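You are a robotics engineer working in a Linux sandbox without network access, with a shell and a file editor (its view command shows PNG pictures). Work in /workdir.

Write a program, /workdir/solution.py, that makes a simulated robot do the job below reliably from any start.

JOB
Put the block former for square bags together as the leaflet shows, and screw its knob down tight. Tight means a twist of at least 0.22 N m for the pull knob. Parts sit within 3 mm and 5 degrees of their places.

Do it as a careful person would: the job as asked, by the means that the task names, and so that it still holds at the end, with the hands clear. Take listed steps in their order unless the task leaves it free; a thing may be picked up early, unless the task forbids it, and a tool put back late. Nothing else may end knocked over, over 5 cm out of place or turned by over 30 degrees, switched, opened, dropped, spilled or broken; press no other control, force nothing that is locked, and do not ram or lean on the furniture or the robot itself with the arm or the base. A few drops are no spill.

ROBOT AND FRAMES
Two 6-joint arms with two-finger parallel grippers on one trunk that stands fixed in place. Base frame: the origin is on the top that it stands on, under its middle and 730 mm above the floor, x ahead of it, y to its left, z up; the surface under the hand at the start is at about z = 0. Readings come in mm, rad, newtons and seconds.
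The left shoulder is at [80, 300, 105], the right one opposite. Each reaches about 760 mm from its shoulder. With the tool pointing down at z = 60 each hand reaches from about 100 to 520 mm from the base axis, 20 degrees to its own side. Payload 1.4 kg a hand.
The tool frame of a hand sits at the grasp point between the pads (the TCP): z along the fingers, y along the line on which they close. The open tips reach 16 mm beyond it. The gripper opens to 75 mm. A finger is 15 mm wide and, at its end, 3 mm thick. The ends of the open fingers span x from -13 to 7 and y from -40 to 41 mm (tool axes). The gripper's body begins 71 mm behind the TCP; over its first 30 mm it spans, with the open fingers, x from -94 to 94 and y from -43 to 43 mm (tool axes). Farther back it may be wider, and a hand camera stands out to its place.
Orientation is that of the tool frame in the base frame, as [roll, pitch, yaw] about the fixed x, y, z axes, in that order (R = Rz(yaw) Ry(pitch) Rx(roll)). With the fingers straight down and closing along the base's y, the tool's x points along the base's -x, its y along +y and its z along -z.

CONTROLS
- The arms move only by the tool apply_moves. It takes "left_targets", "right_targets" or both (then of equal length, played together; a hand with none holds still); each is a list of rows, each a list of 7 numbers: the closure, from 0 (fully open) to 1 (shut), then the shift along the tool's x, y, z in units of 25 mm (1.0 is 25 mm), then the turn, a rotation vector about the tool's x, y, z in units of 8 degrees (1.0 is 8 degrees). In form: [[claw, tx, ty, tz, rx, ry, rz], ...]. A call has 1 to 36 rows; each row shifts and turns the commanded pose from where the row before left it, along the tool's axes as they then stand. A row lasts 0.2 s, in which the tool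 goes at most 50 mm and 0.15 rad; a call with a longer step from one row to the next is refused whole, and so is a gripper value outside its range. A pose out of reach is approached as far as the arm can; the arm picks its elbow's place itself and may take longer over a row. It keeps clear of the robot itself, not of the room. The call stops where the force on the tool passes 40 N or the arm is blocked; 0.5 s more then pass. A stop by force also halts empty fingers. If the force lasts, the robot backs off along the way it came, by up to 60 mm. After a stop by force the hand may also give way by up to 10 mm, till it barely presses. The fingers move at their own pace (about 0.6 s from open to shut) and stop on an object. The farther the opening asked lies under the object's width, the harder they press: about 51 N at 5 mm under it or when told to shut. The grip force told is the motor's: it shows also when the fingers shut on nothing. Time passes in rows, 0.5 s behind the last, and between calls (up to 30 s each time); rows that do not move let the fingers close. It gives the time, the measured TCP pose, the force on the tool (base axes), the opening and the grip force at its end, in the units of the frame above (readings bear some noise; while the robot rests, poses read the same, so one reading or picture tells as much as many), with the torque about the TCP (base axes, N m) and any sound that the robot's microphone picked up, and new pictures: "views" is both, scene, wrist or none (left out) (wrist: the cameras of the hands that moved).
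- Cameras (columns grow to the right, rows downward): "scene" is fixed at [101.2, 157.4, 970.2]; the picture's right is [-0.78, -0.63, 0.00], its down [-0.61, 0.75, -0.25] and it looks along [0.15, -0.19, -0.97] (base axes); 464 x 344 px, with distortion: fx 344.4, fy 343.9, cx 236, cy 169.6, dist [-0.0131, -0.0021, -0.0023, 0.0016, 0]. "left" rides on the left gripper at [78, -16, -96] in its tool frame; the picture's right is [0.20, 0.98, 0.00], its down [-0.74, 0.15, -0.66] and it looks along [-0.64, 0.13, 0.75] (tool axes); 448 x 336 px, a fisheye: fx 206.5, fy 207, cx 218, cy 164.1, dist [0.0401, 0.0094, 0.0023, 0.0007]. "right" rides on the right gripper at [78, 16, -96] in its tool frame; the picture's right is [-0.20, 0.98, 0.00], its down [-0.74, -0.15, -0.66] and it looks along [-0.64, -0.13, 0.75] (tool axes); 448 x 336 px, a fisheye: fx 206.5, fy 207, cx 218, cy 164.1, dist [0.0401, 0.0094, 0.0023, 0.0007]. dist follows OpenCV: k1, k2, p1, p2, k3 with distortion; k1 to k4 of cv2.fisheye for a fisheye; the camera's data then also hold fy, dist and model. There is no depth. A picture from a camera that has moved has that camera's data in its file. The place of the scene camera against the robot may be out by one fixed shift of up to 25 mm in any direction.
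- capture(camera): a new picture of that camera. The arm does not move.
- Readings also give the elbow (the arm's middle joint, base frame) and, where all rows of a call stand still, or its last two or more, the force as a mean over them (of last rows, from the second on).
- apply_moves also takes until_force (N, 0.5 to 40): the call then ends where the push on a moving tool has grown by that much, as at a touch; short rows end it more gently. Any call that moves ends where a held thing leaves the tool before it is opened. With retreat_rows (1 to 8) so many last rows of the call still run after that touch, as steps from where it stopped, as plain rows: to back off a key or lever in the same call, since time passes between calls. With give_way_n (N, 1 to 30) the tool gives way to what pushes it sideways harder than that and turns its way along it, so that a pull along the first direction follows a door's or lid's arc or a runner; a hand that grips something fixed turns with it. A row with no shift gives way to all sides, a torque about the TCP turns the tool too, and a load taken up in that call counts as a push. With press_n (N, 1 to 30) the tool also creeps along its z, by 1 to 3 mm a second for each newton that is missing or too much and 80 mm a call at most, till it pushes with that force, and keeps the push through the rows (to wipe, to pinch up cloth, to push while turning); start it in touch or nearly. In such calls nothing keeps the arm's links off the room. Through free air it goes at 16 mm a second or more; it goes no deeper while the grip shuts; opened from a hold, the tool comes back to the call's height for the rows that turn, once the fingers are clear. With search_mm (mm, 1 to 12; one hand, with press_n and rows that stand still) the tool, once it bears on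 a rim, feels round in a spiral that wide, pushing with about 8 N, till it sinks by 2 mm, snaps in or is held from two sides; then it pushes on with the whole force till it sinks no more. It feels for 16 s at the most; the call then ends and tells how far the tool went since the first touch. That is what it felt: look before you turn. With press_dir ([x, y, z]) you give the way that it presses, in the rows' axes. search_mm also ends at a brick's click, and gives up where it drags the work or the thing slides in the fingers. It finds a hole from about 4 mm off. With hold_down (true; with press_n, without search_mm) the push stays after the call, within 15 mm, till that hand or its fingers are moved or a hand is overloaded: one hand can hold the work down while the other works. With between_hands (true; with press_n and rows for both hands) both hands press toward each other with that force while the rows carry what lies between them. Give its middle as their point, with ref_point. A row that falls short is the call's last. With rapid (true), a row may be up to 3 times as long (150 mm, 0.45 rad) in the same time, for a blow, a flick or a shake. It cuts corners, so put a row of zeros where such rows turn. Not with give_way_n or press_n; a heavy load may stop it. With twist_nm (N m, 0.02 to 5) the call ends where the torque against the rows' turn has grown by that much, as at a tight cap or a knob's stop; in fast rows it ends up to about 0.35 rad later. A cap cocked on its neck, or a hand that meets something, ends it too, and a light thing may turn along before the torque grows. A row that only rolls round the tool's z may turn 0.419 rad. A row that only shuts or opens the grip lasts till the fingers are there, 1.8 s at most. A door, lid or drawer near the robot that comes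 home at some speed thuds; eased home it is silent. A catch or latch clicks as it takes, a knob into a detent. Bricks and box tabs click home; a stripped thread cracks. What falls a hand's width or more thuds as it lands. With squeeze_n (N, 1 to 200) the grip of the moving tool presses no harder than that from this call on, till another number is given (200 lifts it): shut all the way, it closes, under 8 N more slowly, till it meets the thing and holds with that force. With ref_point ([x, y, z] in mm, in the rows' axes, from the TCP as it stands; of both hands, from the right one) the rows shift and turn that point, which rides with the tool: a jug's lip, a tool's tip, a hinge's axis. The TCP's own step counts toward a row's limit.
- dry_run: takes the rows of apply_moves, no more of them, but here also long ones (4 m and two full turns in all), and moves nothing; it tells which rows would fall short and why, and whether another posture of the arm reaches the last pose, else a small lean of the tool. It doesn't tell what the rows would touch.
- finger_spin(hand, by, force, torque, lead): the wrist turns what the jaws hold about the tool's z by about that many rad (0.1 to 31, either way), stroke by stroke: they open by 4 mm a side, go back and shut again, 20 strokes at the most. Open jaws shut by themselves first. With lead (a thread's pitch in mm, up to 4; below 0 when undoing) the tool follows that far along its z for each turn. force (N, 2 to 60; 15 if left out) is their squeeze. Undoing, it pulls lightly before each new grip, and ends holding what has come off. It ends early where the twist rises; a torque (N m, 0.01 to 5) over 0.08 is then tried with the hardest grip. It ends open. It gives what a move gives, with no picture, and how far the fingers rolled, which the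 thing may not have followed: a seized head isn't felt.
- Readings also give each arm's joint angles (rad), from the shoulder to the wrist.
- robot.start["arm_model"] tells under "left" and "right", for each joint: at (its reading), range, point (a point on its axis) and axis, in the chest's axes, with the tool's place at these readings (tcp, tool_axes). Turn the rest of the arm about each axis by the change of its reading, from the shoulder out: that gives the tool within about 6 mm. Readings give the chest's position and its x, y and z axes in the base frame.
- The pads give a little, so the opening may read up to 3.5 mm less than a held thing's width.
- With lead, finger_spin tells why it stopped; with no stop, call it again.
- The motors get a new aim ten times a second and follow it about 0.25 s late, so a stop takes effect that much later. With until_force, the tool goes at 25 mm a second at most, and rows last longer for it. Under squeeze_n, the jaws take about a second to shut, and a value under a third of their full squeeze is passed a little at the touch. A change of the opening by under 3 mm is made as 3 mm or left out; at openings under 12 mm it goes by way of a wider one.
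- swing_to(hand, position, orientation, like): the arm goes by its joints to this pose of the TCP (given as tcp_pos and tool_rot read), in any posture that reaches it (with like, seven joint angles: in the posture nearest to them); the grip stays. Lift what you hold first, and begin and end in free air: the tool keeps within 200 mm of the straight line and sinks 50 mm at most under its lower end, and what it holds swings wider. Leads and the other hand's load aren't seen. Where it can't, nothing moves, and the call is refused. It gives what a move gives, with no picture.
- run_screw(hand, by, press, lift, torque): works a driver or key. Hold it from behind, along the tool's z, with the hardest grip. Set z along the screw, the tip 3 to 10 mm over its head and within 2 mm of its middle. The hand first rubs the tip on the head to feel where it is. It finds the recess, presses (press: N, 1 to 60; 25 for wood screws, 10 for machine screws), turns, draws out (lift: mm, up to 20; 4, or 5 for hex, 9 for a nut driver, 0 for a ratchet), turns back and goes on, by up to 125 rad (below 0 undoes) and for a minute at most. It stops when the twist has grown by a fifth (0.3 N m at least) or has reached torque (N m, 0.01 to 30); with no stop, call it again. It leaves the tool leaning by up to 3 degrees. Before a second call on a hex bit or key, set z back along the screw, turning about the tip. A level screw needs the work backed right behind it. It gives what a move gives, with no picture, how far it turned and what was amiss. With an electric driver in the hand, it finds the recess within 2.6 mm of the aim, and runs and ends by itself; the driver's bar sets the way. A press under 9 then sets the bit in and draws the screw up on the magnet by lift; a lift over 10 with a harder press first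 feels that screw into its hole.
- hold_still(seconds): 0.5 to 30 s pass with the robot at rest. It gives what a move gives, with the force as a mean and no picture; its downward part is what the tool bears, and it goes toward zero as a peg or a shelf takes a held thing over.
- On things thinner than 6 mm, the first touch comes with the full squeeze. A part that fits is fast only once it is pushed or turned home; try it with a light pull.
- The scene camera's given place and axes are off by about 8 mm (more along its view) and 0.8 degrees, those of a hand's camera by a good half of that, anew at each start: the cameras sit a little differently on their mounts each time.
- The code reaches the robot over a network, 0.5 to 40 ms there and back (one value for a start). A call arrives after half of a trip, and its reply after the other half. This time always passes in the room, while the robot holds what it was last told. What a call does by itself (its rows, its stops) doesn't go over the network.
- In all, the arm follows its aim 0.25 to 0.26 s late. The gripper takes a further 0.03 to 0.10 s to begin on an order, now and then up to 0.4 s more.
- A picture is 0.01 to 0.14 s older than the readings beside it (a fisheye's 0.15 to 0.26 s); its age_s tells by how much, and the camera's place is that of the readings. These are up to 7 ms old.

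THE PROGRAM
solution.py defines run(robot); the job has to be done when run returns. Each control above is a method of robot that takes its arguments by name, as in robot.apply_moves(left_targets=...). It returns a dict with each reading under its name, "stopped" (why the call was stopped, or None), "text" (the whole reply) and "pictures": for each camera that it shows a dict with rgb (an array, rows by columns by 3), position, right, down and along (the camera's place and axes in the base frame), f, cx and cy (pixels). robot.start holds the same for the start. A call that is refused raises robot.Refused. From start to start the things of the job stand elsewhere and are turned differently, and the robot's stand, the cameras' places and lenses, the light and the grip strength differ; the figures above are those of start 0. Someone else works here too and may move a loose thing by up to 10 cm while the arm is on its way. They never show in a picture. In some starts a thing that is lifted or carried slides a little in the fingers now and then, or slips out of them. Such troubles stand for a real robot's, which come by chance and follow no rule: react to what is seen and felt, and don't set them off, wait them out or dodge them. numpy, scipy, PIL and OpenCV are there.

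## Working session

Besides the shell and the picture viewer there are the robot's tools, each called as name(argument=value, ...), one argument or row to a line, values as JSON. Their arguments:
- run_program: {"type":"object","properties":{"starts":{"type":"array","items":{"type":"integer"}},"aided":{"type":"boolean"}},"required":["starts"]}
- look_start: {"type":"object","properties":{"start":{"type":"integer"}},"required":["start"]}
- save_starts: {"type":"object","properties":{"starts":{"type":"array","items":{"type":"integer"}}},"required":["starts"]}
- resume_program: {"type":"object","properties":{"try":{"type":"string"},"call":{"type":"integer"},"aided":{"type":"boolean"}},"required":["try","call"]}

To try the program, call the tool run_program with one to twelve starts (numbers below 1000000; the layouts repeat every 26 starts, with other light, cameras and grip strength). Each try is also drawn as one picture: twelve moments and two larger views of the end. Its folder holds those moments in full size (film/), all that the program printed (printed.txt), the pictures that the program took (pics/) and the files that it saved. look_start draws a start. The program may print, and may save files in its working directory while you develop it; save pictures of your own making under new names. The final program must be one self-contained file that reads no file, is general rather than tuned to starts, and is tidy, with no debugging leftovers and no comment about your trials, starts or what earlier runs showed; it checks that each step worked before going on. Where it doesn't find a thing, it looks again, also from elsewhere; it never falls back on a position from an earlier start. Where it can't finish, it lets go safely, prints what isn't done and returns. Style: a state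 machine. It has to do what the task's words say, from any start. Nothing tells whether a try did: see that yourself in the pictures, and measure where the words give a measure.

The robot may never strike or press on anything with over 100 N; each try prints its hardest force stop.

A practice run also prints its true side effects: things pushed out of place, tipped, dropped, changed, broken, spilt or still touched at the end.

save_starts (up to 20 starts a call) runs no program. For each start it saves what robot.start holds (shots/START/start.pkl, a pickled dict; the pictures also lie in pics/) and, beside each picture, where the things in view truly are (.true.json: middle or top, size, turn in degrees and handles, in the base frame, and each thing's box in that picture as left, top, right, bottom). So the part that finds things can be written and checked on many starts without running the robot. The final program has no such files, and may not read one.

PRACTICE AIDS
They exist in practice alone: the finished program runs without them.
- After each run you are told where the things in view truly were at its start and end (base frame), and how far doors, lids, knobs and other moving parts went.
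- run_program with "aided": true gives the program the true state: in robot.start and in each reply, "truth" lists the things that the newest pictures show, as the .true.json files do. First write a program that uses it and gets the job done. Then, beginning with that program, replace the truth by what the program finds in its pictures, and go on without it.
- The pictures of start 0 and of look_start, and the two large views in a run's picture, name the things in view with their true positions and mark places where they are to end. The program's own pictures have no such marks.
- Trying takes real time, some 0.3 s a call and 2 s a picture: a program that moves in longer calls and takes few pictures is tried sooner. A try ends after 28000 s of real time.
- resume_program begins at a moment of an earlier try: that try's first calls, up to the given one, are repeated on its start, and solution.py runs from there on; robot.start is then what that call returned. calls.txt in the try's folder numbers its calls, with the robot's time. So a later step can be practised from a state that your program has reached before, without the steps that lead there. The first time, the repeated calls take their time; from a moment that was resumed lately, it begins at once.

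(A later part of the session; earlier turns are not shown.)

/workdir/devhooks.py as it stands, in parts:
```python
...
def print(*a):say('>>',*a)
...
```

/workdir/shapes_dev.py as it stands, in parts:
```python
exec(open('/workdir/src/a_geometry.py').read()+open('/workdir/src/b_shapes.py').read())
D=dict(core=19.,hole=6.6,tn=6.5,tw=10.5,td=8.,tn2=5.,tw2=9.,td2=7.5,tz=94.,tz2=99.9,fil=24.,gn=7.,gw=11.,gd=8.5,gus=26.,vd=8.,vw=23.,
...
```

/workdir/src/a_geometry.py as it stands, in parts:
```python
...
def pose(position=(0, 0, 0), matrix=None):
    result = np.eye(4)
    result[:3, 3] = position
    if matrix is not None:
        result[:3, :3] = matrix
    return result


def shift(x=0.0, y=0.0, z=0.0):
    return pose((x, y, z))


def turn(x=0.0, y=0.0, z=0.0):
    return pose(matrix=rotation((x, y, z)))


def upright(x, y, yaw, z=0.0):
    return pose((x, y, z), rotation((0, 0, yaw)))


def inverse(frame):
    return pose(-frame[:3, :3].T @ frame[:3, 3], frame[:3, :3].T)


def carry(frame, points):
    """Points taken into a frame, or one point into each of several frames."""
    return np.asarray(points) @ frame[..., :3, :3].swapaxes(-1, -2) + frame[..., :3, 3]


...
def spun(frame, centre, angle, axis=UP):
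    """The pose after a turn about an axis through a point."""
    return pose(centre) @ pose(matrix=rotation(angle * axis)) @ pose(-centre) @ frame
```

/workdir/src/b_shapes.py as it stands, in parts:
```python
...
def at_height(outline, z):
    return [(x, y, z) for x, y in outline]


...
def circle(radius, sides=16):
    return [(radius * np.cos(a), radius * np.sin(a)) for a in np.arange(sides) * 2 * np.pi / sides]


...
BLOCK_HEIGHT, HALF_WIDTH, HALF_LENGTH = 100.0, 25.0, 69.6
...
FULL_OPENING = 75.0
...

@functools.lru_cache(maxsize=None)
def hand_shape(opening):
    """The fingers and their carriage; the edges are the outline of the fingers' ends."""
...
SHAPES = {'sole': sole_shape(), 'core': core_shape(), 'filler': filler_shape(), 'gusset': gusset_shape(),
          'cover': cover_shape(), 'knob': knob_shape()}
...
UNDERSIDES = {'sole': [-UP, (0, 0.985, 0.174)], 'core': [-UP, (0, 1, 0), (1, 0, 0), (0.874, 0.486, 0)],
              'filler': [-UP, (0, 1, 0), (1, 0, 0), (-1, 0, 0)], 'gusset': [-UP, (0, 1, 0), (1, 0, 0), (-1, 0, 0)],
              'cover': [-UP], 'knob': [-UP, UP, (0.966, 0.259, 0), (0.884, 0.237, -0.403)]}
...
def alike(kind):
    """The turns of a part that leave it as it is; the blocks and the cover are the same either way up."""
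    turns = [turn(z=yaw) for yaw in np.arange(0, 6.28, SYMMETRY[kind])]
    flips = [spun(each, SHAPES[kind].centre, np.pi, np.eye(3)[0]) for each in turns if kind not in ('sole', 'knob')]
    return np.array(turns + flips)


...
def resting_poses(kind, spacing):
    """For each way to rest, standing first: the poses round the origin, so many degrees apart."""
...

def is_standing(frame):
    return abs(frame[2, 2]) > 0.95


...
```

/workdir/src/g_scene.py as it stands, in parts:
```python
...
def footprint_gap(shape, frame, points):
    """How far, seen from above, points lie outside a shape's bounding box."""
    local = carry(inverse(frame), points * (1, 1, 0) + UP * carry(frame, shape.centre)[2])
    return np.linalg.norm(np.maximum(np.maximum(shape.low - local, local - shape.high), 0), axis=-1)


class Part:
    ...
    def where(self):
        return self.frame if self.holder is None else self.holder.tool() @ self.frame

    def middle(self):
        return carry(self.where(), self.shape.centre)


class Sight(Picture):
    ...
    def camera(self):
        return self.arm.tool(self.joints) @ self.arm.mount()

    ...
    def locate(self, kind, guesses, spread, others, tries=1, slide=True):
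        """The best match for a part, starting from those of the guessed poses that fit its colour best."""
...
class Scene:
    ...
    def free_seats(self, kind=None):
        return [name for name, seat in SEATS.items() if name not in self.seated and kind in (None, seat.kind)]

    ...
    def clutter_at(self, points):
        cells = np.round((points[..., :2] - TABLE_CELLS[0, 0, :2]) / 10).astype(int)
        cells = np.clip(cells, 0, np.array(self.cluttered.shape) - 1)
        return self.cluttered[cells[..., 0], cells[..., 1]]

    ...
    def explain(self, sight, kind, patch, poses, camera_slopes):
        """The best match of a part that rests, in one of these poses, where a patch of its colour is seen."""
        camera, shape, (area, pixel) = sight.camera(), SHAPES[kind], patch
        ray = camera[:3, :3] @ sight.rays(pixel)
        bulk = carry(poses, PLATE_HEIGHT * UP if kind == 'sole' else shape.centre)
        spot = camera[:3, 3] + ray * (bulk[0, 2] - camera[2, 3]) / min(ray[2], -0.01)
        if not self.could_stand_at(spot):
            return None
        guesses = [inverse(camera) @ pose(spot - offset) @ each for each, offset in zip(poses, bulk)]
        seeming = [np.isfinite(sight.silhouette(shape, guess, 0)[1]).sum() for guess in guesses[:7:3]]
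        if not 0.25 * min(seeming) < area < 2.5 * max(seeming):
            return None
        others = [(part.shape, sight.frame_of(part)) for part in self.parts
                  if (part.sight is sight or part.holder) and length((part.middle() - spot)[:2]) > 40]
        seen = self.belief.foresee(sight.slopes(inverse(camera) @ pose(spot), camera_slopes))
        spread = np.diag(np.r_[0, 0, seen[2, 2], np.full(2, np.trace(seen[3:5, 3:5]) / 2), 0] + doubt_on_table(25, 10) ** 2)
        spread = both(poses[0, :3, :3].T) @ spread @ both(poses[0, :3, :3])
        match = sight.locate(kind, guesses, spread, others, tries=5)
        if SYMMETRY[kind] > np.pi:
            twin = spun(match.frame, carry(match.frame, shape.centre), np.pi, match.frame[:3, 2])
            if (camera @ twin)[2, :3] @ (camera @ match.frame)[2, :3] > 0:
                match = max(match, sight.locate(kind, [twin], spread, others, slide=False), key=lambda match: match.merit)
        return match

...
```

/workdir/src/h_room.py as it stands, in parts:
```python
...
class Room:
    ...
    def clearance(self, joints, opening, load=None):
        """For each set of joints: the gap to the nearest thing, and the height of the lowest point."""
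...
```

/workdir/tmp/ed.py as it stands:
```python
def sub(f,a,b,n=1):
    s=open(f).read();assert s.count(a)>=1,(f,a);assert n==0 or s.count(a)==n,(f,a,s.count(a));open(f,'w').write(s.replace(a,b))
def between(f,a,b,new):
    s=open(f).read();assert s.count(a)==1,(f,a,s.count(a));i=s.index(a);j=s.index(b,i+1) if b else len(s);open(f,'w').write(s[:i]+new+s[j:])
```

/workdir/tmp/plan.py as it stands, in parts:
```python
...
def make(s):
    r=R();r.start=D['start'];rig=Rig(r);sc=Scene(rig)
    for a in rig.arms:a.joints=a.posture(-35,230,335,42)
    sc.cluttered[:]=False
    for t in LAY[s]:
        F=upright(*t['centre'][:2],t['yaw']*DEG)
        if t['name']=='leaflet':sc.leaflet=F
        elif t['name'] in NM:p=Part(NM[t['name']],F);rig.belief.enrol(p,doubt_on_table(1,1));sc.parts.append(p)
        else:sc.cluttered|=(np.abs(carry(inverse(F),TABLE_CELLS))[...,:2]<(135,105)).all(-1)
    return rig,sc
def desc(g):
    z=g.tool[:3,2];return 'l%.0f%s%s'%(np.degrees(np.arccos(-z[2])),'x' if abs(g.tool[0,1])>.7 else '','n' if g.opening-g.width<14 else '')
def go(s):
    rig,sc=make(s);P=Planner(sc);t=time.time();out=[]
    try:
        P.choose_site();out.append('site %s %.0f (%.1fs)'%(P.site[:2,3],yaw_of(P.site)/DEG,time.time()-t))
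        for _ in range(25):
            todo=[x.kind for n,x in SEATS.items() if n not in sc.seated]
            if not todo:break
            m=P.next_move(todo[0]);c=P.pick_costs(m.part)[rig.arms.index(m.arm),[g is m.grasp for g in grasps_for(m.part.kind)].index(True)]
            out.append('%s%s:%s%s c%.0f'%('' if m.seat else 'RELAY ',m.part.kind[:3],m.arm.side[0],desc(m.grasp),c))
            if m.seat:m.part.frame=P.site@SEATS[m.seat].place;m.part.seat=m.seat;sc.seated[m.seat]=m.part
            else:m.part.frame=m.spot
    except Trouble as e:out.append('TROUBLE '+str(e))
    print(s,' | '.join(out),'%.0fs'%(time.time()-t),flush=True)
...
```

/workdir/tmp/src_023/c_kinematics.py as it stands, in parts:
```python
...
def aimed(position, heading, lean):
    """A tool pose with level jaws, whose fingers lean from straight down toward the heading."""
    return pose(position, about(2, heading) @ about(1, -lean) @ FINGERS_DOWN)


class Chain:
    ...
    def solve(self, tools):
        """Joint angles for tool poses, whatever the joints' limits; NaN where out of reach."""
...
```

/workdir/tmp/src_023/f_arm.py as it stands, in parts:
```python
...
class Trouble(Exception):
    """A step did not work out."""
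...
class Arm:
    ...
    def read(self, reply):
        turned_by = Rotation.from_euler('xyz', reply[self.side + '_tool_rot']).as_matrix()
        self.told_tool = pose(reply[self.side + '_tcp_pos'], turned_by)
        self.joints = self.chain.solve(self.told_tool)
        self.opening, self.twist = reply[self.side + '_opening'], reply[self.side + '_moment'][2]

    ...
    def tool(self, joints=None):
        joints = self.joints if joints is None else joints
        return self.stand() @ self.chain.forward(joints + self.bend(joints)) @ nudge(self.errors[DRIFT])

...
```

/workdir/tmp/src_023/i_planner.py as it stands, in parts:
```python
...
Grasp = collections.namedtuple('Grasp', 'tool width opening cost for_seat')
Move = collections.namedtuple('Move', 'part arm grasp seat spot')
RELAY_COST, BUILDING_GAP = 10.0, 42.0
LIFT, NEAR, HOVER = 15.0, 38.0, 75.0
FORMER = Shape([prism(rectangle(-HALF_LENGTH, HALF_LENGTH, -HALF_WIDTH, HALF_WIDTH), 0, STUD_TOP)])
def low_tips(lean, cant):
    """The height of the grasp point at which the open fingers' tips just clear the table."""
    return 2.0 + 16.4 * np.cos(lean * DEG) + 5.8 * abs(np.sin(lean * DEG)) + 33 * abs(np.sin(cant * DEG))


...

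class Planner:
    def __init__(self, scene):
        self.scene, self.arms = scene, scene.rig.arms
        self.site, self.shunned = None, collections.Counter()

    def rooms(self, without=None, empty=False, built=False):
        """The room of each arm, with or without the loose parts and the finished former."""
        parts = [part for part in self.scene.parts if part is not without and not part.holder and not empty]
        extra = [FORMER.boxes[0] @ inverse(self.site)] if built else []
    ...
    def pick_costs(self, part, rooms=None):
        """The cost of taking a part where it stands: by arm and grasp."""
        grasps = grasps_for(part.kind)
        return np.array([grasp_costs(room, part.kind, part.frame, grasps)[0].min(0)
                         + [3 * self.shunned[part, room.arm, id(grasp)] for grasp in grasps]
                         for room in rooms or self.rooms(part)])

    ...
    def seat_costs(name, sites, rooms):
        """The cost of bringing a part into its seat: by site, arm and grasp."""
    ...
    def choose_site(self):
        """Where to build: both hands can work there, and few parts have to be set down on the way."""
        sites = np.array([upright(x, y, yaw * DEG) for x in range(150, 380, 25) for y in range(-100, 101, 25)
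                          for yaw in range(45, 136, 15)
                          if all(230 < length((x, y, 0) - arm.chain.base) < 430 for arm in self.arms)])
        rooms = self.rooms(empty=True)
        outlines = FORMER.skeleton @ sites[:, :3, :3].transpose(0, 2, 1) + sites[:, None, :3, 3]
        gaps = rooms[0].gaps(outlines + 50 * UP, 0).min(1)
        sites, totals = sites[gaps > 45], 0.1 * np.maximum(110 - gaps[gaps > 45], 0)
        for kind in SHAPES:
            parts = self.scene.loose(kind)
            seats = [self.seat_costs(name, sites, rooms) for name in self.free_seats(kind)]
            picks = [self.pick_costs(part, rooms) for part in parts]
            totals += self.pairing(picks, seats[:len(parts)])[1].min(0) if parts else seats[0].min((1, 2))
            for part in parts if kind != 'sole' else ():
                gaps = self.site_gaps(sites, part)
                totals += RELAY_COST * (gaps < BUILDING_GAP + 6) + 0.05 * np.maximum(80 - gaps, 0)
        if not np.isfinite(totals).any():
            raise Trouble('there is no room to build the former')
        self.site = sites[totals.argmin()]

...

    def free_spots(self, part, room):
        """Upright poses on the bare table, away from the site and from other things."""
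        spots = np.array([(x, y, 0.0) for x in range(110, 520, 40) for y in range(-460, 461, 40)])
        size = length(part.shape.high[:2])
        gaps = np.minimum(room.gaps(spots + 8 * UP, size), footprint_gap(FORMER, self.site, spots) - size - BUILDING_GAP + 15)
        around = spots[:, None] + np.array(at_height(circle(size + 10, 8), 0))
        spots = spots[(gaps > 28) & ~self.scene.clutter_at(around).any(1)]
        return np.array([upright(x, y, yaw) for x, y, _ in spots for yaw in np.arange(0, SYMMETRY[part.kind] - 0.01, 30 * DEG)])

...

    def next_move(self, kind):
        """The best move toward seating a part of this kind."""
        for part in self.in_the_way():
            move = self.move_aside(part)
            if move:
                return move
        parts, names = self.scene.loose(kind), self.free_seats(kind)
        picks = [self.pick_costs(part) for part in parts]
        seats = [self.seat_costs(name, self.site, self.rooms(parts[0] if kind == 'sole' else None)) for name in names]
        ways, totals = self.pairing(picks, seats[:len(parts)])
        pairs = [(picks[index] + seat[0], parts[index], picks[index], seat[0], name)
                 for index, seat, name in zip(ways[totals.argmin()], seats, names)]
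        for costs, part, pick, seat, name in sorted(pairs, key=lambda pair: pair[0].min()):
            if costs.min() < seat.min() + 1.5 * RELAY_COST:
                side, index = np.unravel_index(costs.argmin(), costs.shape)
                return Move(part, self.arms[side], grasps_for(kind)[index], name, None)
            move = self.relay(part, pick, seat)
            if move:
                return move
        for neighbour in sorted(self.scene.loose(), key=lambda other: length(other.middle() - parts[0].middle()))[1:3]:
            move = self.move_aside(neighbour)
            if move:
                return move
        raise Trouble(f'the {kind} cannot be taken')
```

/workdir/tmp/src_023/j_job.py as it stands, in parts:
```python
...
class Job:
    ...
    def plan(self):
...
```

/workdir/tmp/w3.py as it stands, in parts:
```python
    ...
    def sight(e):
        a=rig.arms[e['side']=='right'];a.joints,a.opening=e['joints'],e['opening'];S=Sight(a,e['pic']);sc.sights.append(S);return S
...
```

```bash
cd /workdir && python3 - <<'E'
exec(open('tmp/ed.py').read())
f='src/g_scene.py'
sub(f,'''            twin = spun(match.frame, carry(match.frame, shape.centre), np.pi, match.frame[:3, 2])
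            if (camera @ twin)[2, :3] @ (camera @ match.frame)[2, :3] > 0:
                match = max(match, sight.locate(kind, [twin], spread, others, slide=False), key=lambda match: match.merit)
''','''            reversed_ = spun(match.frame, carry(match.frame, shape.centre), np.pi, camera[2, :3])
            match = max(match, sight.locate(kind, [reversed_], spread, others, slide=False), key=lambda match: match.merit)
''')
f='src/i_planner.py'
between(f,'@functools.lru_cache(maxsize=None)\ndef grasps_for','class Planner','''# A way to hold a part, in its own frame: where, the fingers' heading, lean and cant (degrees), the
# width between the pads, how awkward it is, and whether the part can be put into its seat so
Hold = collections.namedtuple('Hold', 'spot heading lean cant width cost for_seat', defaults=[False])


def steep_holds(spot, heading, width, leans):
    """Holds from the side, with the camera over or under the fingers; they also reach a part that lies."""
    return [Hold(spot, heading + 180 * (side < 0), side * lean, 0, width, 3 + lean / 15)
            for lean in leans for side in (1, -1)]


def block_holds(kind):
    shape, holds = SHAPES[kind], []
    faces = {'core': [(0, 0, -14)], 'filler': [(0, -2, -11), (180, 2, 4)], 'gusset': [(0, 2.5, -8), (180, 5, 8)]}[kind]
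    for heading, x, shallow in faces:
        holds += [Hold((x, 0, 87), heading, lean, 0, 2 * HALF_WIDTH, abs(lean - 27) / 15, 20 < lean < 50)
                  for lean in (-15, 0, 12, 24, 29, 35, 45)]
        holds += steep_holds((shallow, 0, 87), heading, 2 * HALF_WIDTH, (55, 64, 72))
        holds += steep_holds((shallow, 0, 50), heading, 2 * HALF_WIDTH, (70, 90))
        y = (-21 if kind == 'gusset' else 0) * np.sign(90 - heading)
        holds += steep_holds((0, y, 84), 90 - heading, shape.high[0] - shape.low[0], (35, 45, 55, 64, 72))
        holds += steep_holds((0, y, 50), 90 - heading, shape.high[0] - shape.low[0], (70, 90))
    return holds


def holds_for(kind):
    if kind == 'sole':
        return [Hold((0, 0, 80), heading, lean, 0, 12.0, abs(lean - 20) / 20, True) for heading in (0, 90)
                for lean in (-15, 0, 12, 25, 37, 50)] + steep_holds((0, -8, 75), 90, 12.0, (62, 70, 100))
    if kind == 'cover':
        return [Hold((x, 0, low_tips(lean, cant)), 0, lean, cant, 2 * HALF_WIDTH,
                     abs(lean - 18) / 12 + abs(x) / 20 + abs(cant), lean > 5 and x == cant == 0)
                for lean, x, cant in itertools.product((-15, 0, 10, 16, 22, 29, 36), (0, -40, 40), (0, -6, 6))]
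    if kind == 'knob':
        return [Hold((0, 0, 25), 15, lean, 0, 37.0, abs(lean - 18) / 12, 10 < lean < 35)
                for lean in (-20, 0, 14, 22, 30, 38)] + steep_holds((-4.8, -1.3, 27), 15, 37.0, (35, 48, 75, 90))
    return block_holds(kind)


@functools.lru_cache(maxsize=None)
def grasps_for(kind):
    """Each hold with wide and with narrow jaws; those that the part's symmetry repeats are left out."""
    return [Grasp(aimed(hold.spot, hold.heading * DEG, hold.lean * DEG) @ turn(x=hold.cant * DEG), hold.width,
                  min(hold.width + spare, FULL_OPENING), hold.cost + extra, hold.for_seat)
            for hold in holds_for(kind) for spare, extra in ((26, 0), (13, 3))]


def grasp_costs(room, kind, frames, grasps, rise=LIFT):
    """How awkward it is to hold a part (inf: it cannot be done): by pose, turn of symmetry and grasp."""
    arm = room.arm
    frames = np.reshape(frames, (-1, 1, 4, 4)) @ alike(kind)
    tools = frames[:, :, None] @ np.array([grasp.tool for grasp in grasps])
    openings, downward = np.array([grasp.opening for grasp in grasps]), tools[..., 2, 2] < -0.2
    slack, gaps = np.zeros(downward.shape), np.zeros(downward.shape)
    slack[downward] = np.minimum(arm.slack(tools[downward]), arm.slack(shift(z=rise) @ tools[downward]))
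    for opening in set(openings):
        able = (slack > 0.04) & (openings == opening)
        if able.any():
            visited = [shift(z=rise) @ tools[able]] + [tools[able] @ shift(z=-back) for back in (0, NEAR, HOVER)]
            gap, lowest = room.clearance(np.nan_to_num(arm.solve(np.concatenate(visited))), opening).T
            gaps[able] = (gap * (lowest > 0)).reshape(len(visited), -1).min(0)
    awkward = 25 * np.maximum(0.2 - slack, 0) + 0.5 * np.maximum(12 - gaps, 0)
    return np.where(gaps > 2.5, [grasp.cost for grasp in grasps] + awkward, np.inf)


''')
between(f,'    def free_spots(self','    def next_move(self','''    def free_spots(self, part, room, way=0):
        """Poses on the bare table, away from the site and from other things; way 0 is standing."""
        poses, spacing = resting_poses(part.kind, 30)[way], 70 if way else 40
        spots = np.array([(x, y, 0.0) for x in range(110, 520, spacing) for y in range(-460, 461, spacing)])
        size = np.linalg.norm(carry(poses[0], part.shape.skeleton)[:, :2], axis=1).max()
        gaps = np.minimum(room.gaps(spots + 8 * UP, size), footprint_gap(FORMER, self.site, spots) - size - BUILDING_GAP + 15)
        around = spots[:, None] + np.array(at_height(circle(size + 10, 8), 0))
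        spots = spots[(gaps > 28) & ~self.scene.clutter_at(around).any(1)]
        return np.array([pose(spot) @ each for spot in spots for each in poses]).reshape(-1, 4, 4)

    def costs_at(self, part, frames, rooms, costs):
        """The best (arm, grasp) choices, and what each costs in all if it also holds the part in each pose."""
        grasps = grasps_for(part.kind)
        choices = [(side, index) for side in (0, 1) for index in np.argsort(costs[side])[:8] if np.isfinite(costs[side, index])]
        return choices, np.array([grasp_costs(rooms[side], part.kind, frames, [grasps[index]]).min((1, 2))
                                  + costs[side, index] for side, index in choices])

    def relay(self, part, picks, onward, way=0):
        """A move to a free spot from which the part can be taken onward, or at least toward the middle."""
        rooms = self.rooms(part, built=True)
        frames = self.free_spots(part, rooms[0], way)
        if not (len(frames) and np.isfinite(picks).any() and np.isfinite(onward).any()):
            return None
        (choices, first), (_, second) = [self.costs_at(part, frames, rooms, costs) for costs in (picks, onward)]
        travel = cdist(frames[:, :2, 3], [part.frame[:2, 3], self.site[:2, 3]]) @ (1 / 300, 1 / 100)
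        totals = first + np.minimum(second.min(0), onward.min() + 3 * RELAY_COST) + travel
        choice, spot = np.unravel_index(totals.argmin(), totals.shape)
        side, index = choices[choice]
        move = Move(part, self.arms[side], grasps_for(part.kind)[index], None, frames[spot])
        return move if np.isfinite(totals.min()) else None

    def stand_up(self, part, picks, seats):
        """A move that stands a part up; a fallen one may first have to be laid down more handily."""
        if is_standing(part.frame):
            return self.relay(part, picks, seats)
        rooms, grasps = self.rooms(part, built=True), grasps_for(part.kind)
        standing = self.free_spots(part, rooms[0])[::7]
        raising = np.array([grasp_costs(room, part.kind, standing, grasps).min((0, 1), initial=np.inf) for room in rooms])
        way = min(range(1, len(UNDERSIDES[part.kind])), default=0,
                  key=lambda way: (alike(part.kind)[:, :3, :3] @ UNDERSIDES[part.kind][way] @ part.frame[2, :3]).min())
        lying = self.free_spots(part, rooms[0], way)[::5]
        taking = np.array([grasp_costs(room, part.kind, lying, grasps).min((0, 1), initial=np.inf) for room in rooms])
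        direct = (picks + raising).min() < (taking + raising).min() + 1.5 * RELAY_COST
        return ((not direct and self.relay(part, picks + 0 * np.nan_to_num(taking), taking + raising, way))
                or self.relay(part, np.where(np.isfinite(raising), picks, np.inf), seats))

    def put_away(self, part, arm, grasp):
        """A move that sets a held part down on a free spot nearby, standing if that can be done."""
        room = self.rooms(built=True)[self.arms.index(arm)]
        grasp = grasp._replace(tool=inverse(part.frame))
        for way in range(len(UNDERSIDES[part.kind])):
            frames = self.free_spots(part, room, way)
            costs = grasp_costs(room, part.kind, frames, [grasp]).min((1, 2))
            if np.isfinite(costs).any():
                travel = cdist(frames[:, :2, 3], [part.middle()[:2], self.site[:2, 3]]).sum(1) / 100
                return Move(part, arm, grasp, None, frames[(costs + travel).argmin()])
        raise Trouble(f'there is no place to set the {part.kind} down')

    def refit(self, name):
        """A move that takes a seated part and puts it home again."""
        part = self.scene.seated[name]
        rooms = self.rooms(part)
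        costs = self.pick_costs(part, rooms) + self.seat_costs(name, self.site, rooms)[0]
        side, index = np.unravel_index(costs.argmin(), costs.shape)
        return Move(part, self.arms[side], grasps_for(part.kind)[index], name, None) if np.isfinite(costs.min()) else None

    def move_aside(self, part):
        seats = [self.seat_costs(name, self.site, self.rooms(empty=True))[0] for name in self.scene.free_seats(part.kind)]
        return self.stand_up(part, self.pick_costs(part), np.min(seats, 0)) if seats else None

''')
sub(f,"picks + 0 * np.nan_to_num(taking)","picks")
sub(f,"self.free_seats(kind)","self.scene.free_seats(kind)",2)
sub(f,"move = self.relay(part, pick, seat)","move = self.stand_up(part, pick, seat)")
sub('src/b_shapes.py',"return abs(frame[2, 2]) > 0.95","return (frame @ alike(kind))[:, 2, 2].max() > 0.95")
sub('src/b_shapes.py',"def is_standing(frame)","def is_standing(kind, frame)")
sub(f,"is_standing(part.frame)","is_standing(part.kind, part.frame)")
sub('tmp/plan.py',"sc.leaflet=F\n","sc.leaflet=F;sc.wall=F@shift(y=130)\n")
sub('tmp/plan.py',"z=g.tool[:3,2];return 'l%.0f%s%s'%(np.degrees(np.arccos(-z[2])),","z=g.tool[:3,2];return 'l%.0f%s%s'%(np.degrees(np.arccos(-z[2]))*-np.sign(g.tool[2,0]),")
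E
time OMP_NUM_THREADS=1 python3 tmp/plan.py | sort -n | cut -c1-260
```

```text
0 site [175. -25.] 90 (2.6s) | sol:ll25 c0 | cor:ll29 c0 | fil:ll29 c0 | fil:ll24 c0 | gus:ll29 c0 | gus:rl24 c1 | cov:rl16 c0 | kno:ll14 c0 3s
1 site [200.  50.] 75 (2.7s) | sol:ll25 c0 | cor:rl29 c0 | fil:rl29 c0 | fil:ll29 c0 | gus:rl29 c0 | gus:ll24 c1 | cov:ll10 c5 | kno:rl14 c0 4s
2 site [250.  75.] 105 (2.4s) | sol:ll25 c0 | cor:ll29 c0 | fil:ll29 c0 | fil:ll29 c0 | gus:rl29 c0 | gus:ll24 c2 | cov:rl22 c0 | kno:ll14 c0 3s
3 site [250.  25.] 90 (2.5s) | sol:ll25 c0 | cor:ll29 c0 | fil:ll29 c0 | fil:rl29 c0 | gus:rl29 c0 | RELAY gus:rl29 c0 | gus:ll29 c0 | cov:rl16 c0 | kno:ll14 c0 5s
4 site [175. -75.] 90 (2.4s) | RELAY kno:ll22 c0 | sol:rl25 c0 | RELAY cor:rl35x c5 | cor:ll29 c0 | fil:rl24 c1 | fil:rl45 c2 | gus:rl29 c0 | gus:ll29 c0 | cov:rl16 c0 | kno:ll14 c0 5s
5 site [175.  25.] 90 (1.6s) | RELAY gus:ll29 c0 | sol:ll25 c0 | cor:ll29 c0 | fil:ll29 c0 | fil:ll29 c0 | gus:ll29 c0 | gus:ll29 c0 | cov:ll16 c0 | kno:ll14 c0 3s
6 site [175. -75.] 90 (2.5s) | RELAY cov:rl16 c0 | sol:ll25 c0 | cor:ll29 c1 | fil:ll29 c0 | fil:rl29 c0 | gus:rl29 c0 | gus:ll29 c0 | cov:rl16 c0 | kno:ll14 c0 4s
7 site [175.  50.] 90 (2.4s) | RELAY gus:ll29 c0 | sol:ll25 c0 | RELAY cor:ll-0 c2 | cor:ll29 c0 | fil:rl29 c0 | fil:ll29 c0 | gus:ll29 c0 | gus:rl29 c0 | cov:rl16 c0 | kno:ll14 c0 6s
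8 site [150. -50.] 90 (2.5s) | sol:ll25 c0 | cor:ll29 c0 | fil:ll29 c0 | fil:ll24 c2 | gus:ll29 c0 | RELAY gus:rl24 c0 | gus:ll29 c0 | RELAY cov:rl-0 c4 | cov:ll16 c0 | kno:ll14 c0 6s
9 site [200.   0.] 90 (2.6s) | sol:ll25 c0 | cor:ll29 c0 | fil:rl29 c0 | RELAY fil:ll29 c0 | fil:ll24 c0 | gus:rl24 c2 | gus:rl24 c4 | cov:rl16 c0 | kno:ll14 c0 5s
10 site [300.  50.] 90 (2.5s) | sol:ll25 c0 | cor:ll29 c1 | fil:ll29 c0 | fil:rl29 c0 | gus:rl29 c0 | gus:ll29 c6 | cov:rl22 c0 | kno:ll14 c0 3s
11 site [200.  50.] 105 (2.4s) | sol:ll25 c0 | cor:ll24 c4 | fil:ll29 c0 | fil:rl29 c3 | gus:ll29 c0 | gus:rl29 c3 | cov:ll16 c0 | RELAY kno:ll-20 c3 | kno:ll14 c0 5s
12 site [175. -75.] 90 (2.4s) | sol:ll25 c0 | cor:ll29 c0 | fil:ll29 c0 | RELAY fil:ll29 c0 | fil:rl29 c0 | gus:ll29 c0 | gus:ll29 c0 | cov:ll16 c0 | kno:ll14 c0 4s
13 site [200.  75.] 90 (2.5s) | RELAY cor:ll29 c0 | sol:ll25 c0 | cor:ll29 c0 | fil:ll29 c0 | fil:ll24 c0 | gus:rl29 c0 | gus:ll29 c0 | cov:rl16 c0 | kno:ll14 c0 4s
14 site [325. -25.] 75 (2.4s) | RELAY cov:rl16 c0 | sol:ll25 c0 | cor:rl29 c0 | fil:rl29 c0 | RELAY fil:ll29 c0 | fil:rl29 c0 | gus:rl24 c1 | gus:ll45 c1 | cov:rl16 c0 | kno:ll22 c0 5s
15 site [150.  75.] 105 (2.5s) | sol:ll25 c0 | cor:ll29 c0 | fil:rl29 c0 | fil:rl29 c0 | gus:rl29 c0 | gus:ll24 c3 | cov:rl16 c0 | kno:ll14 c0 3s
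16 site [200. -25.] 105 (2.4s) | sol:ll25 c0 | cor:ll29 c0 | fil:ll29 c0 | fil:ll29 c0 | gus:ll29 c0 | gus:ll24 c3 | cov:rl16 c1 | kno:rl14 c0 3s
17 site [275.  50.] 120 (2.1s) | sol:ll25 c0 | cor:ll29 c0 | fil:ll29 c0 | RELAY fil:ll45 c5 | fil:ll24 c1 | gus:ll29 c0 | RELAY gus:rl35 c1 | gus:ll29 c0 | cov:ll16 c0 | kno:ll14 c0 4s
18 site [225. -75.] 120 (2.3s) | sol:ll25 c0 | cor:ll29 c0 | fil:ll29 c0 | fil:ll29 c0 | gus:ll29 c0 | gus:ll29 c0 | cov:ll16 c0 | RELAY kno:ll-0 c2 | kno:rl14 c0 5s
19 site [225. -75.] 120 (1.9s) | sol:ll25 c0 | cor:ll29 c0 | fil:ll29 c0 | fil:ll29 c2 | gus:ll29 c0 | RELAY gus:ll55x c7 | gus:ll29 c0 | cov:ll29 c1 | kno:ll22 c0 3s
20 site [200.   0.] 105 (2.2s) | sol:ll25 c0 | cor:rl29 c0 | fil:rl29 c0 | fil:ll24 c4 | gus:ll29 c0 | gus:ll29 c0 | cov:rl22n c8 | kno:ll14 c0 3s
21 site [175.  75.] 90 (2.3s) | RELAY fil:ll24 c0 | sol:ll25 c0 | cor:ll29 c0 | fil:rl29 c0 | fil:ll29 c0 | gus:rl29 c0 | gus:ll24 c1 | cov:ll16 c0 | kno:ll14 c0 4s
22 site [150.  75.] 105 (2.4s) | sol:ll25x c0 | cor:ll29 c0 | fil:rl29 c0 | fil:ll29 c0 | gus:rl29 c0 | RELAY gus:rl29 c0 | gus:ll29 c0 | cov:rl16 c0 | kno:ll14 c0 5s
23 site [275. -25.] 90 (2.3s) | sol:rl25x c0 | cor:ll29 c0 | fil:ll24 c3 | fil:rl24 c4 | gus:ll29 c0 | gus:rl29 c0 | cov:rl16 c0 | kno:ll14 c0 3s
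24 site [325. -25.] 90 (2.5s) | sol:ll25 c0 | cor:rl35 c1 | fil:rl29 c0 | RELAY fil:ll24 c0 | fil:ll29 c0 | gus:rl29 c0 | RELAY gus:rl24 c0 | gus:rl29 c0 | cov:rl22 c2 | kno:rl14 c0 6s
25 site [325. -25.] 135 (2.7s) | RELAY cov:ll16 c0 | sol:ll25 c0 | RELAY cor:ll55x c7 | cor:ll29 c0 | fil:ll29 c0 | fil:ll29 c0 | gus:ll29 c3 | RELAY gus:ll45 c1 | gus:ll24 c1 | cov:ll16 c0 | kno:ll22 c0 6s
real	0m59.012s
user	1m52.415s
sys	0m0.918s
```

```bash
cd /workdir && cat > tmp/plan2.py <<'E'
exec(open('/workdir/tmp/plan.py').read().split("def go(s)")[0])
def go(a):
    kind,way,seed=a;rng=np.random.default_rng(seed);s=int(rng.integers(26))
    rig,sc=make(s);P=Planner(sc);P.choose_site();out=[];t=time.time()
    try:
        while True:
            todo=[x.kind for n,x in SEATS.items() if n not in sc.seated];m=P.next_move(todo[0])
            if todo[0]==kind and m.seat:break
            if m.seat:m.part.frame=P.site@SEATS[m.seat].place;m.part.seat=m.seat;sc.seated[m.seat]=m.part
            else:m.part.frame=m.spot
        part=m.part;o=part.frame[:2,3].copy();room=P.rooms(part)[0];n=len(sc.seated)
        for _ in range(500):
            xy=o+(P.site[:2,3]-o)*rng.uniform(0,.6)+rng.normal(0,50,2)
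            F=upright(*xy,rng.uniform(0,6.28))@resting_poses(kind,30)[way][0]
            if room.gaps(carry(F,part.shape.points)+20*UP,0).min()>3:break
        part.frame=F;g=room.gaps(carry(F,part.shape.points)+20*UP,0).min();t=time.time()
        for _ in range(6):
            m=P.next_move(kind);c=P.pick_costs(m.part)[rig.arms.index(m.arm),[g_ is m.grasp for g_ in grasps_for(m.part.kind)].index(True)]
            out.append('%s%s:%s%s c%.0f'%('' if m.seat else 'UP ' if is_standing(m.part.kind,m.spot) else 'LAY ',m.part.kind[:3]+"'"*(m.part is not part),m.arm.side[0],desc(m.grasp),c))
            if m.seat:
                m.part.frame=P.site@SEATS[m.seat].place;m.part.seat=m.seat;sc.seated[m.seat]=m.part
                if m.part is part:break
            else:m.part.frame=m.spot
        else:out.append('LOOP')
    except Trouble as e:out.append('TROUBLE '+str(e))
    print(kind,way,seed,xy.round(),'gap %.0f'%g,' | '.join(out),'%.0fs'%(time.time()-t),flush=True)
from multiprocessing import Pool
N=int(sys.argv[1]);K=sys.argv[2:] or SHAPES
Pool(2).map(go,[(k,w,100*w+i+1000*list(SHAPES).index(k)) for k in K for w in range(1,len(UNDERSIDES[k])) for i in range(N)],1)
E
time OMP_NUM_THREADS=1 python3 tmp/plan2.py 5 | sort | cut -c1-200
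```

```text
core 1 1100 [319. 124.] gap 30 UP fil':ll29 c0 | UP cor:rl-72x c8 | cor:rl29 c0 3s
core 1 1101 [355. 279.] gap 52 UP cor:rl-45x c6 | cor:ll29 c0 1s
core 1 1102 [403. -86.] gap 8 UP cor:ll-45x c6 | cor:ll29 c0 2s
core 1 1103 [184.  69.] gap 36 UP cor:ll-64x c8 | cor:ll29 c0 1s
core 1 1104 [462. 215.] gap 29 UP cor:ll-45x c6 | cor:ll29 c0 2s
core 2 1200 [240. 180.] gap 28 UP cor:ll-72 c8 | cor:ll29 c0 1s
core 2 1201 [427.  84.] gap 74 UP cor:rl-55 c7 | cor:ll29 c0 2s
core 2 1202 [346. 251.] gap 48 cor:ll45 c4 0s
core 2 1203 [437.  51.] gap 23 UP cor:ll-64 c7 | cor:ll29 c0 1s
core 2 1204 [243. 266.] gap 81 UP cor:ll72 c8 | cor:ll29 c0 1s
core 3 1300 [425.  65.] gap 23 UP cor:rl-64 c8 | cor:rl29 c0 1s
core 3 1301 [265. 145.] gap 10 LAY cor:rl-70 c9 | UP cor:ll-55 c7 | cor:ll29 c0 3s
core 3 1302 [310. 108.] gap 16 UP fil':ll29 c0 | UP gus':ll29 c0 | LAY cor:ll-70 c8 | UP cor:ll-55 c7 | cor:ll29 c0 5s
core 3 1303 [90. 89.] gap 4 UP cor:ll-55 c7 | cor:rl29 c0 1s
core 3 1304 [404.  27.] gap 33 LAY cor:ll-70 c8 | UP cor:ll-55 c7 | cor:ll29 c0 2s
filler 1 2100 [ 293. -121.] gap 29 LAY fil:ll-70x c11 | fil':ll29 c0 | UP fil:ll-45x c6 | fil:ll29 c0 3s
filler 1 2101 [521. 260.] gap 145 fil':rl29 c0 | UP fil:ll-45x c7 | fil:ll29 c0 2s
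filler 1 2102 [245. 141.] gap 44 fil':ll24 c0 | UP fil:ll-64x c7 | fil:rl29 c0 3s
filler 1 2103 [208.   4.] gap 12 UP fil:ll-55x c7 | fil:ll29 c0 2s
filler 1 2104 [421. 158.] gap 8 fil':ll29 c0 | UP fil:ll-45x c6 | fil:ll29 c0 3s
filler 2 2200 [254. 230.] gap 26 fil':ll24 c0 | UP gus':ll29 c0 | UP fil:ll72 c10 | fil:rl29 c0 6s
filler 2 2201 [240.  -6.] gap 14 UP fil:rl-55 c7 | fil:rl29 c0 3s
filler 2 2202 [239.  13.] gap 14 UP fil:ll64 c8 | fil:ll29 c0 2s
filler 2 2203 [ 263. -132.] gap 8 fil':rl45 c2 | UP cov':rl16 c0 | UP fil:ll55 c7 | fil:rl29 c0 5s
filler 2 2204 [377.  31.] gap 21 fil':rl29 c0 | UP fil:rl-72 c11 | fil:rl29 c0 2s
filler 3 2300 [250. 143.] gap 20 UP fil:ll-64 c7 | fil:rl29 c0 2s
filler 3 2301 [ 234. -109.] gap 14 UP fil:rl72 c8 | fil:ll29 c0 2s
filler 3 2302 [339. 171.] gap 25 fil':rl29 c0 | UP fil:ll72 c8 | fil:ll29 c0 3s
filler 3 2303 [231. -51.] gap 14 UP fil:rl-72 c8 | fil:rl29 c0 2s
filler 3 2304 [244. 136.] gap 49 fil':ll24 c0 | UP fil:rl55 c7 | fil:ll29 c0 3s
gusset 1 3100 [146. -38.] gap 8 gus':ll29 c0 | UP gus:ll-45x c6 | gus:ll29 c0 2s
gusset 1 3101 [411. 183.] gap 78 gus':rl29 c0 | UP gus:rl-35x c6 | gus:ll24 c0 3s
gusset 1 3102 [295.  67.] gap 10 UP gus:ll-55x c7 | gus:ll29 c0 3s
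gusset 1 3103 [196. -91.] gap 58 gus':ll29 c0 | UP gus:rl-35x c6 | gus:rl29 c0 3s
gusset 1 3104 [396. -67.] gap 20 gus':ll24 c0 | UP gus:rl-35x c6 | gus:rl29 c0 3s
gusset 2 3200 [270. 280.] gap 27 gus':ll29 c0 | UP gus:ll72 c8 | gus:rl29 c0 3s
gusset 2 3201 [146. -76.] gap 49 UP gus':ll45 c1 | gus':ll29 c0 | UP gus:ll-55 c7 | gus:ll24 c1 3s
gusset 2 3202 [364.  27.] gap 46 gus':rl29 c0 | UP gus:ll55 c7 | gus:ll29 c0 3s
gusset 2 3203 [387.  86.] gap 59 gus':rl29 c0 | UP gus:ll-55 c7 | gus:ll29 c0 3s
gusset 2 3204 [397.  39.] gap 7 gus':ll29 c0 | UP gus:ll-55 c7 | gus:ll24 c1 2s
gusset 3 3300 [411.  14.] gap 19 gus':ll24 c0 | UP gus:ll-55 c7 | gus:rl29 c0 3s
gusset 3 3301 [ 299. -365.] gap 126 gus':rl29 c0 | UP gus:rl-64 c7 | gus:ll29 c0 2s
gusset 3 3302 [369. 115.] gap 29 gus':ll24 c0 | LAY gus:ll70 c9 | UP gus:ll-55 c7 | gus:rl29 c0 5s
gusset 3 3303 [ 156. -173.] gap 30 gus':ll29 c0 | LAY gus:ll-70 c8 | UP gus:rl55 c7 | gus:ll29 c0 4s
gusset 3 3304 [185.   2.] gap 8 UP gus:rl-64 c12 | gus:ll29 c0 2s
knob 1 5100 [153. 167.] gap 32 TROUBLE the knob cannot be taken 1s
knob 1 5101 [281.  44.] gap 63 TROUBLE the knob cannot be taken 1s
knob 1 5102 [430. 310.] gap 220 TROUBLE the knob cannot be taken 0s
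knob 1 5103 [281. 310.] gap 152 TROUBLE the knob cannot be taken 0s
knob 1 5104 [237.  24.] gap 21 TROUBLE the knob cannot be taken 1s
knob 2 5200 [136.  47.] gap 34 UP kno:ll48 c10 | kno:ll14 c0 3s
knob 2 5201 [426. 128.] gap 63 UP kno:rl-48 c6 | kno:ll14 c0 2s
knob 2 5202 [265. 135.] gap 11 UP kno:ll48 c7 | kno:ll14 c0 3s
knob 2 5203 [504.  74.] gap 154 TROUBLE the knob cannot be taken 2s
knob 2 5204 [300. 330.] gap 140 UP kno:ll-48 c6 | kno:ll14 c0 2s
knob 3 5300 [250.  35.] gap 29 UP kno:ll38 c3 | kno:ll14 c0 4s
knob 3 5301 [552. 252.] gap 74 LAY kno:ll-75 c8 | kno:ll30 c1 4s
knob 3 5302 [337. 242.] gap 183 kno:ll30 c1 0s
knob 3 5303 [407. 104.] gap 106 UP kno:ll-20 c6 | kno:rl14 c0 3s
knob 3 5304 [96. 13.] gap 28 UP kno:ll30 c7 | kno:ll14 c0 3s
sole 1 100 [420. 173.] gap 7 UP fil':ll29 c2 | UP gus':ll29 c2 | UP gus':ll29 c0 | UP gus':ll29 c0 | UP gus':ll29 c0 | UP gus':ll29 c0 | LOOP 5s
sole 1 101 [306. 159.] gap 29 UP sol:ll62x c11 | sol:ll25 c0 1s
sole 1 102 [276. 160.] gap 10 UP cor':ll12 c1 | UP sol:ll-70x c10 | sol:ll25 c0 2s
sole 1 103 [417.  19.] gap 53 UP fil':ll29 c0 | UP fil':ll29 c0 | UP fil':ll29 c0 | UP fil':ll29 c0 | UP fil':ll29 c0 | UP fil':ll29 c0 | LOOP 6s
sole 1 104 [170.  -8.] gap 65 UP sol:rl-62x c9 | sol:rl25 c0 1s
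real	3m15.227s
user	6m16.758s
sys	0m3.960s
```

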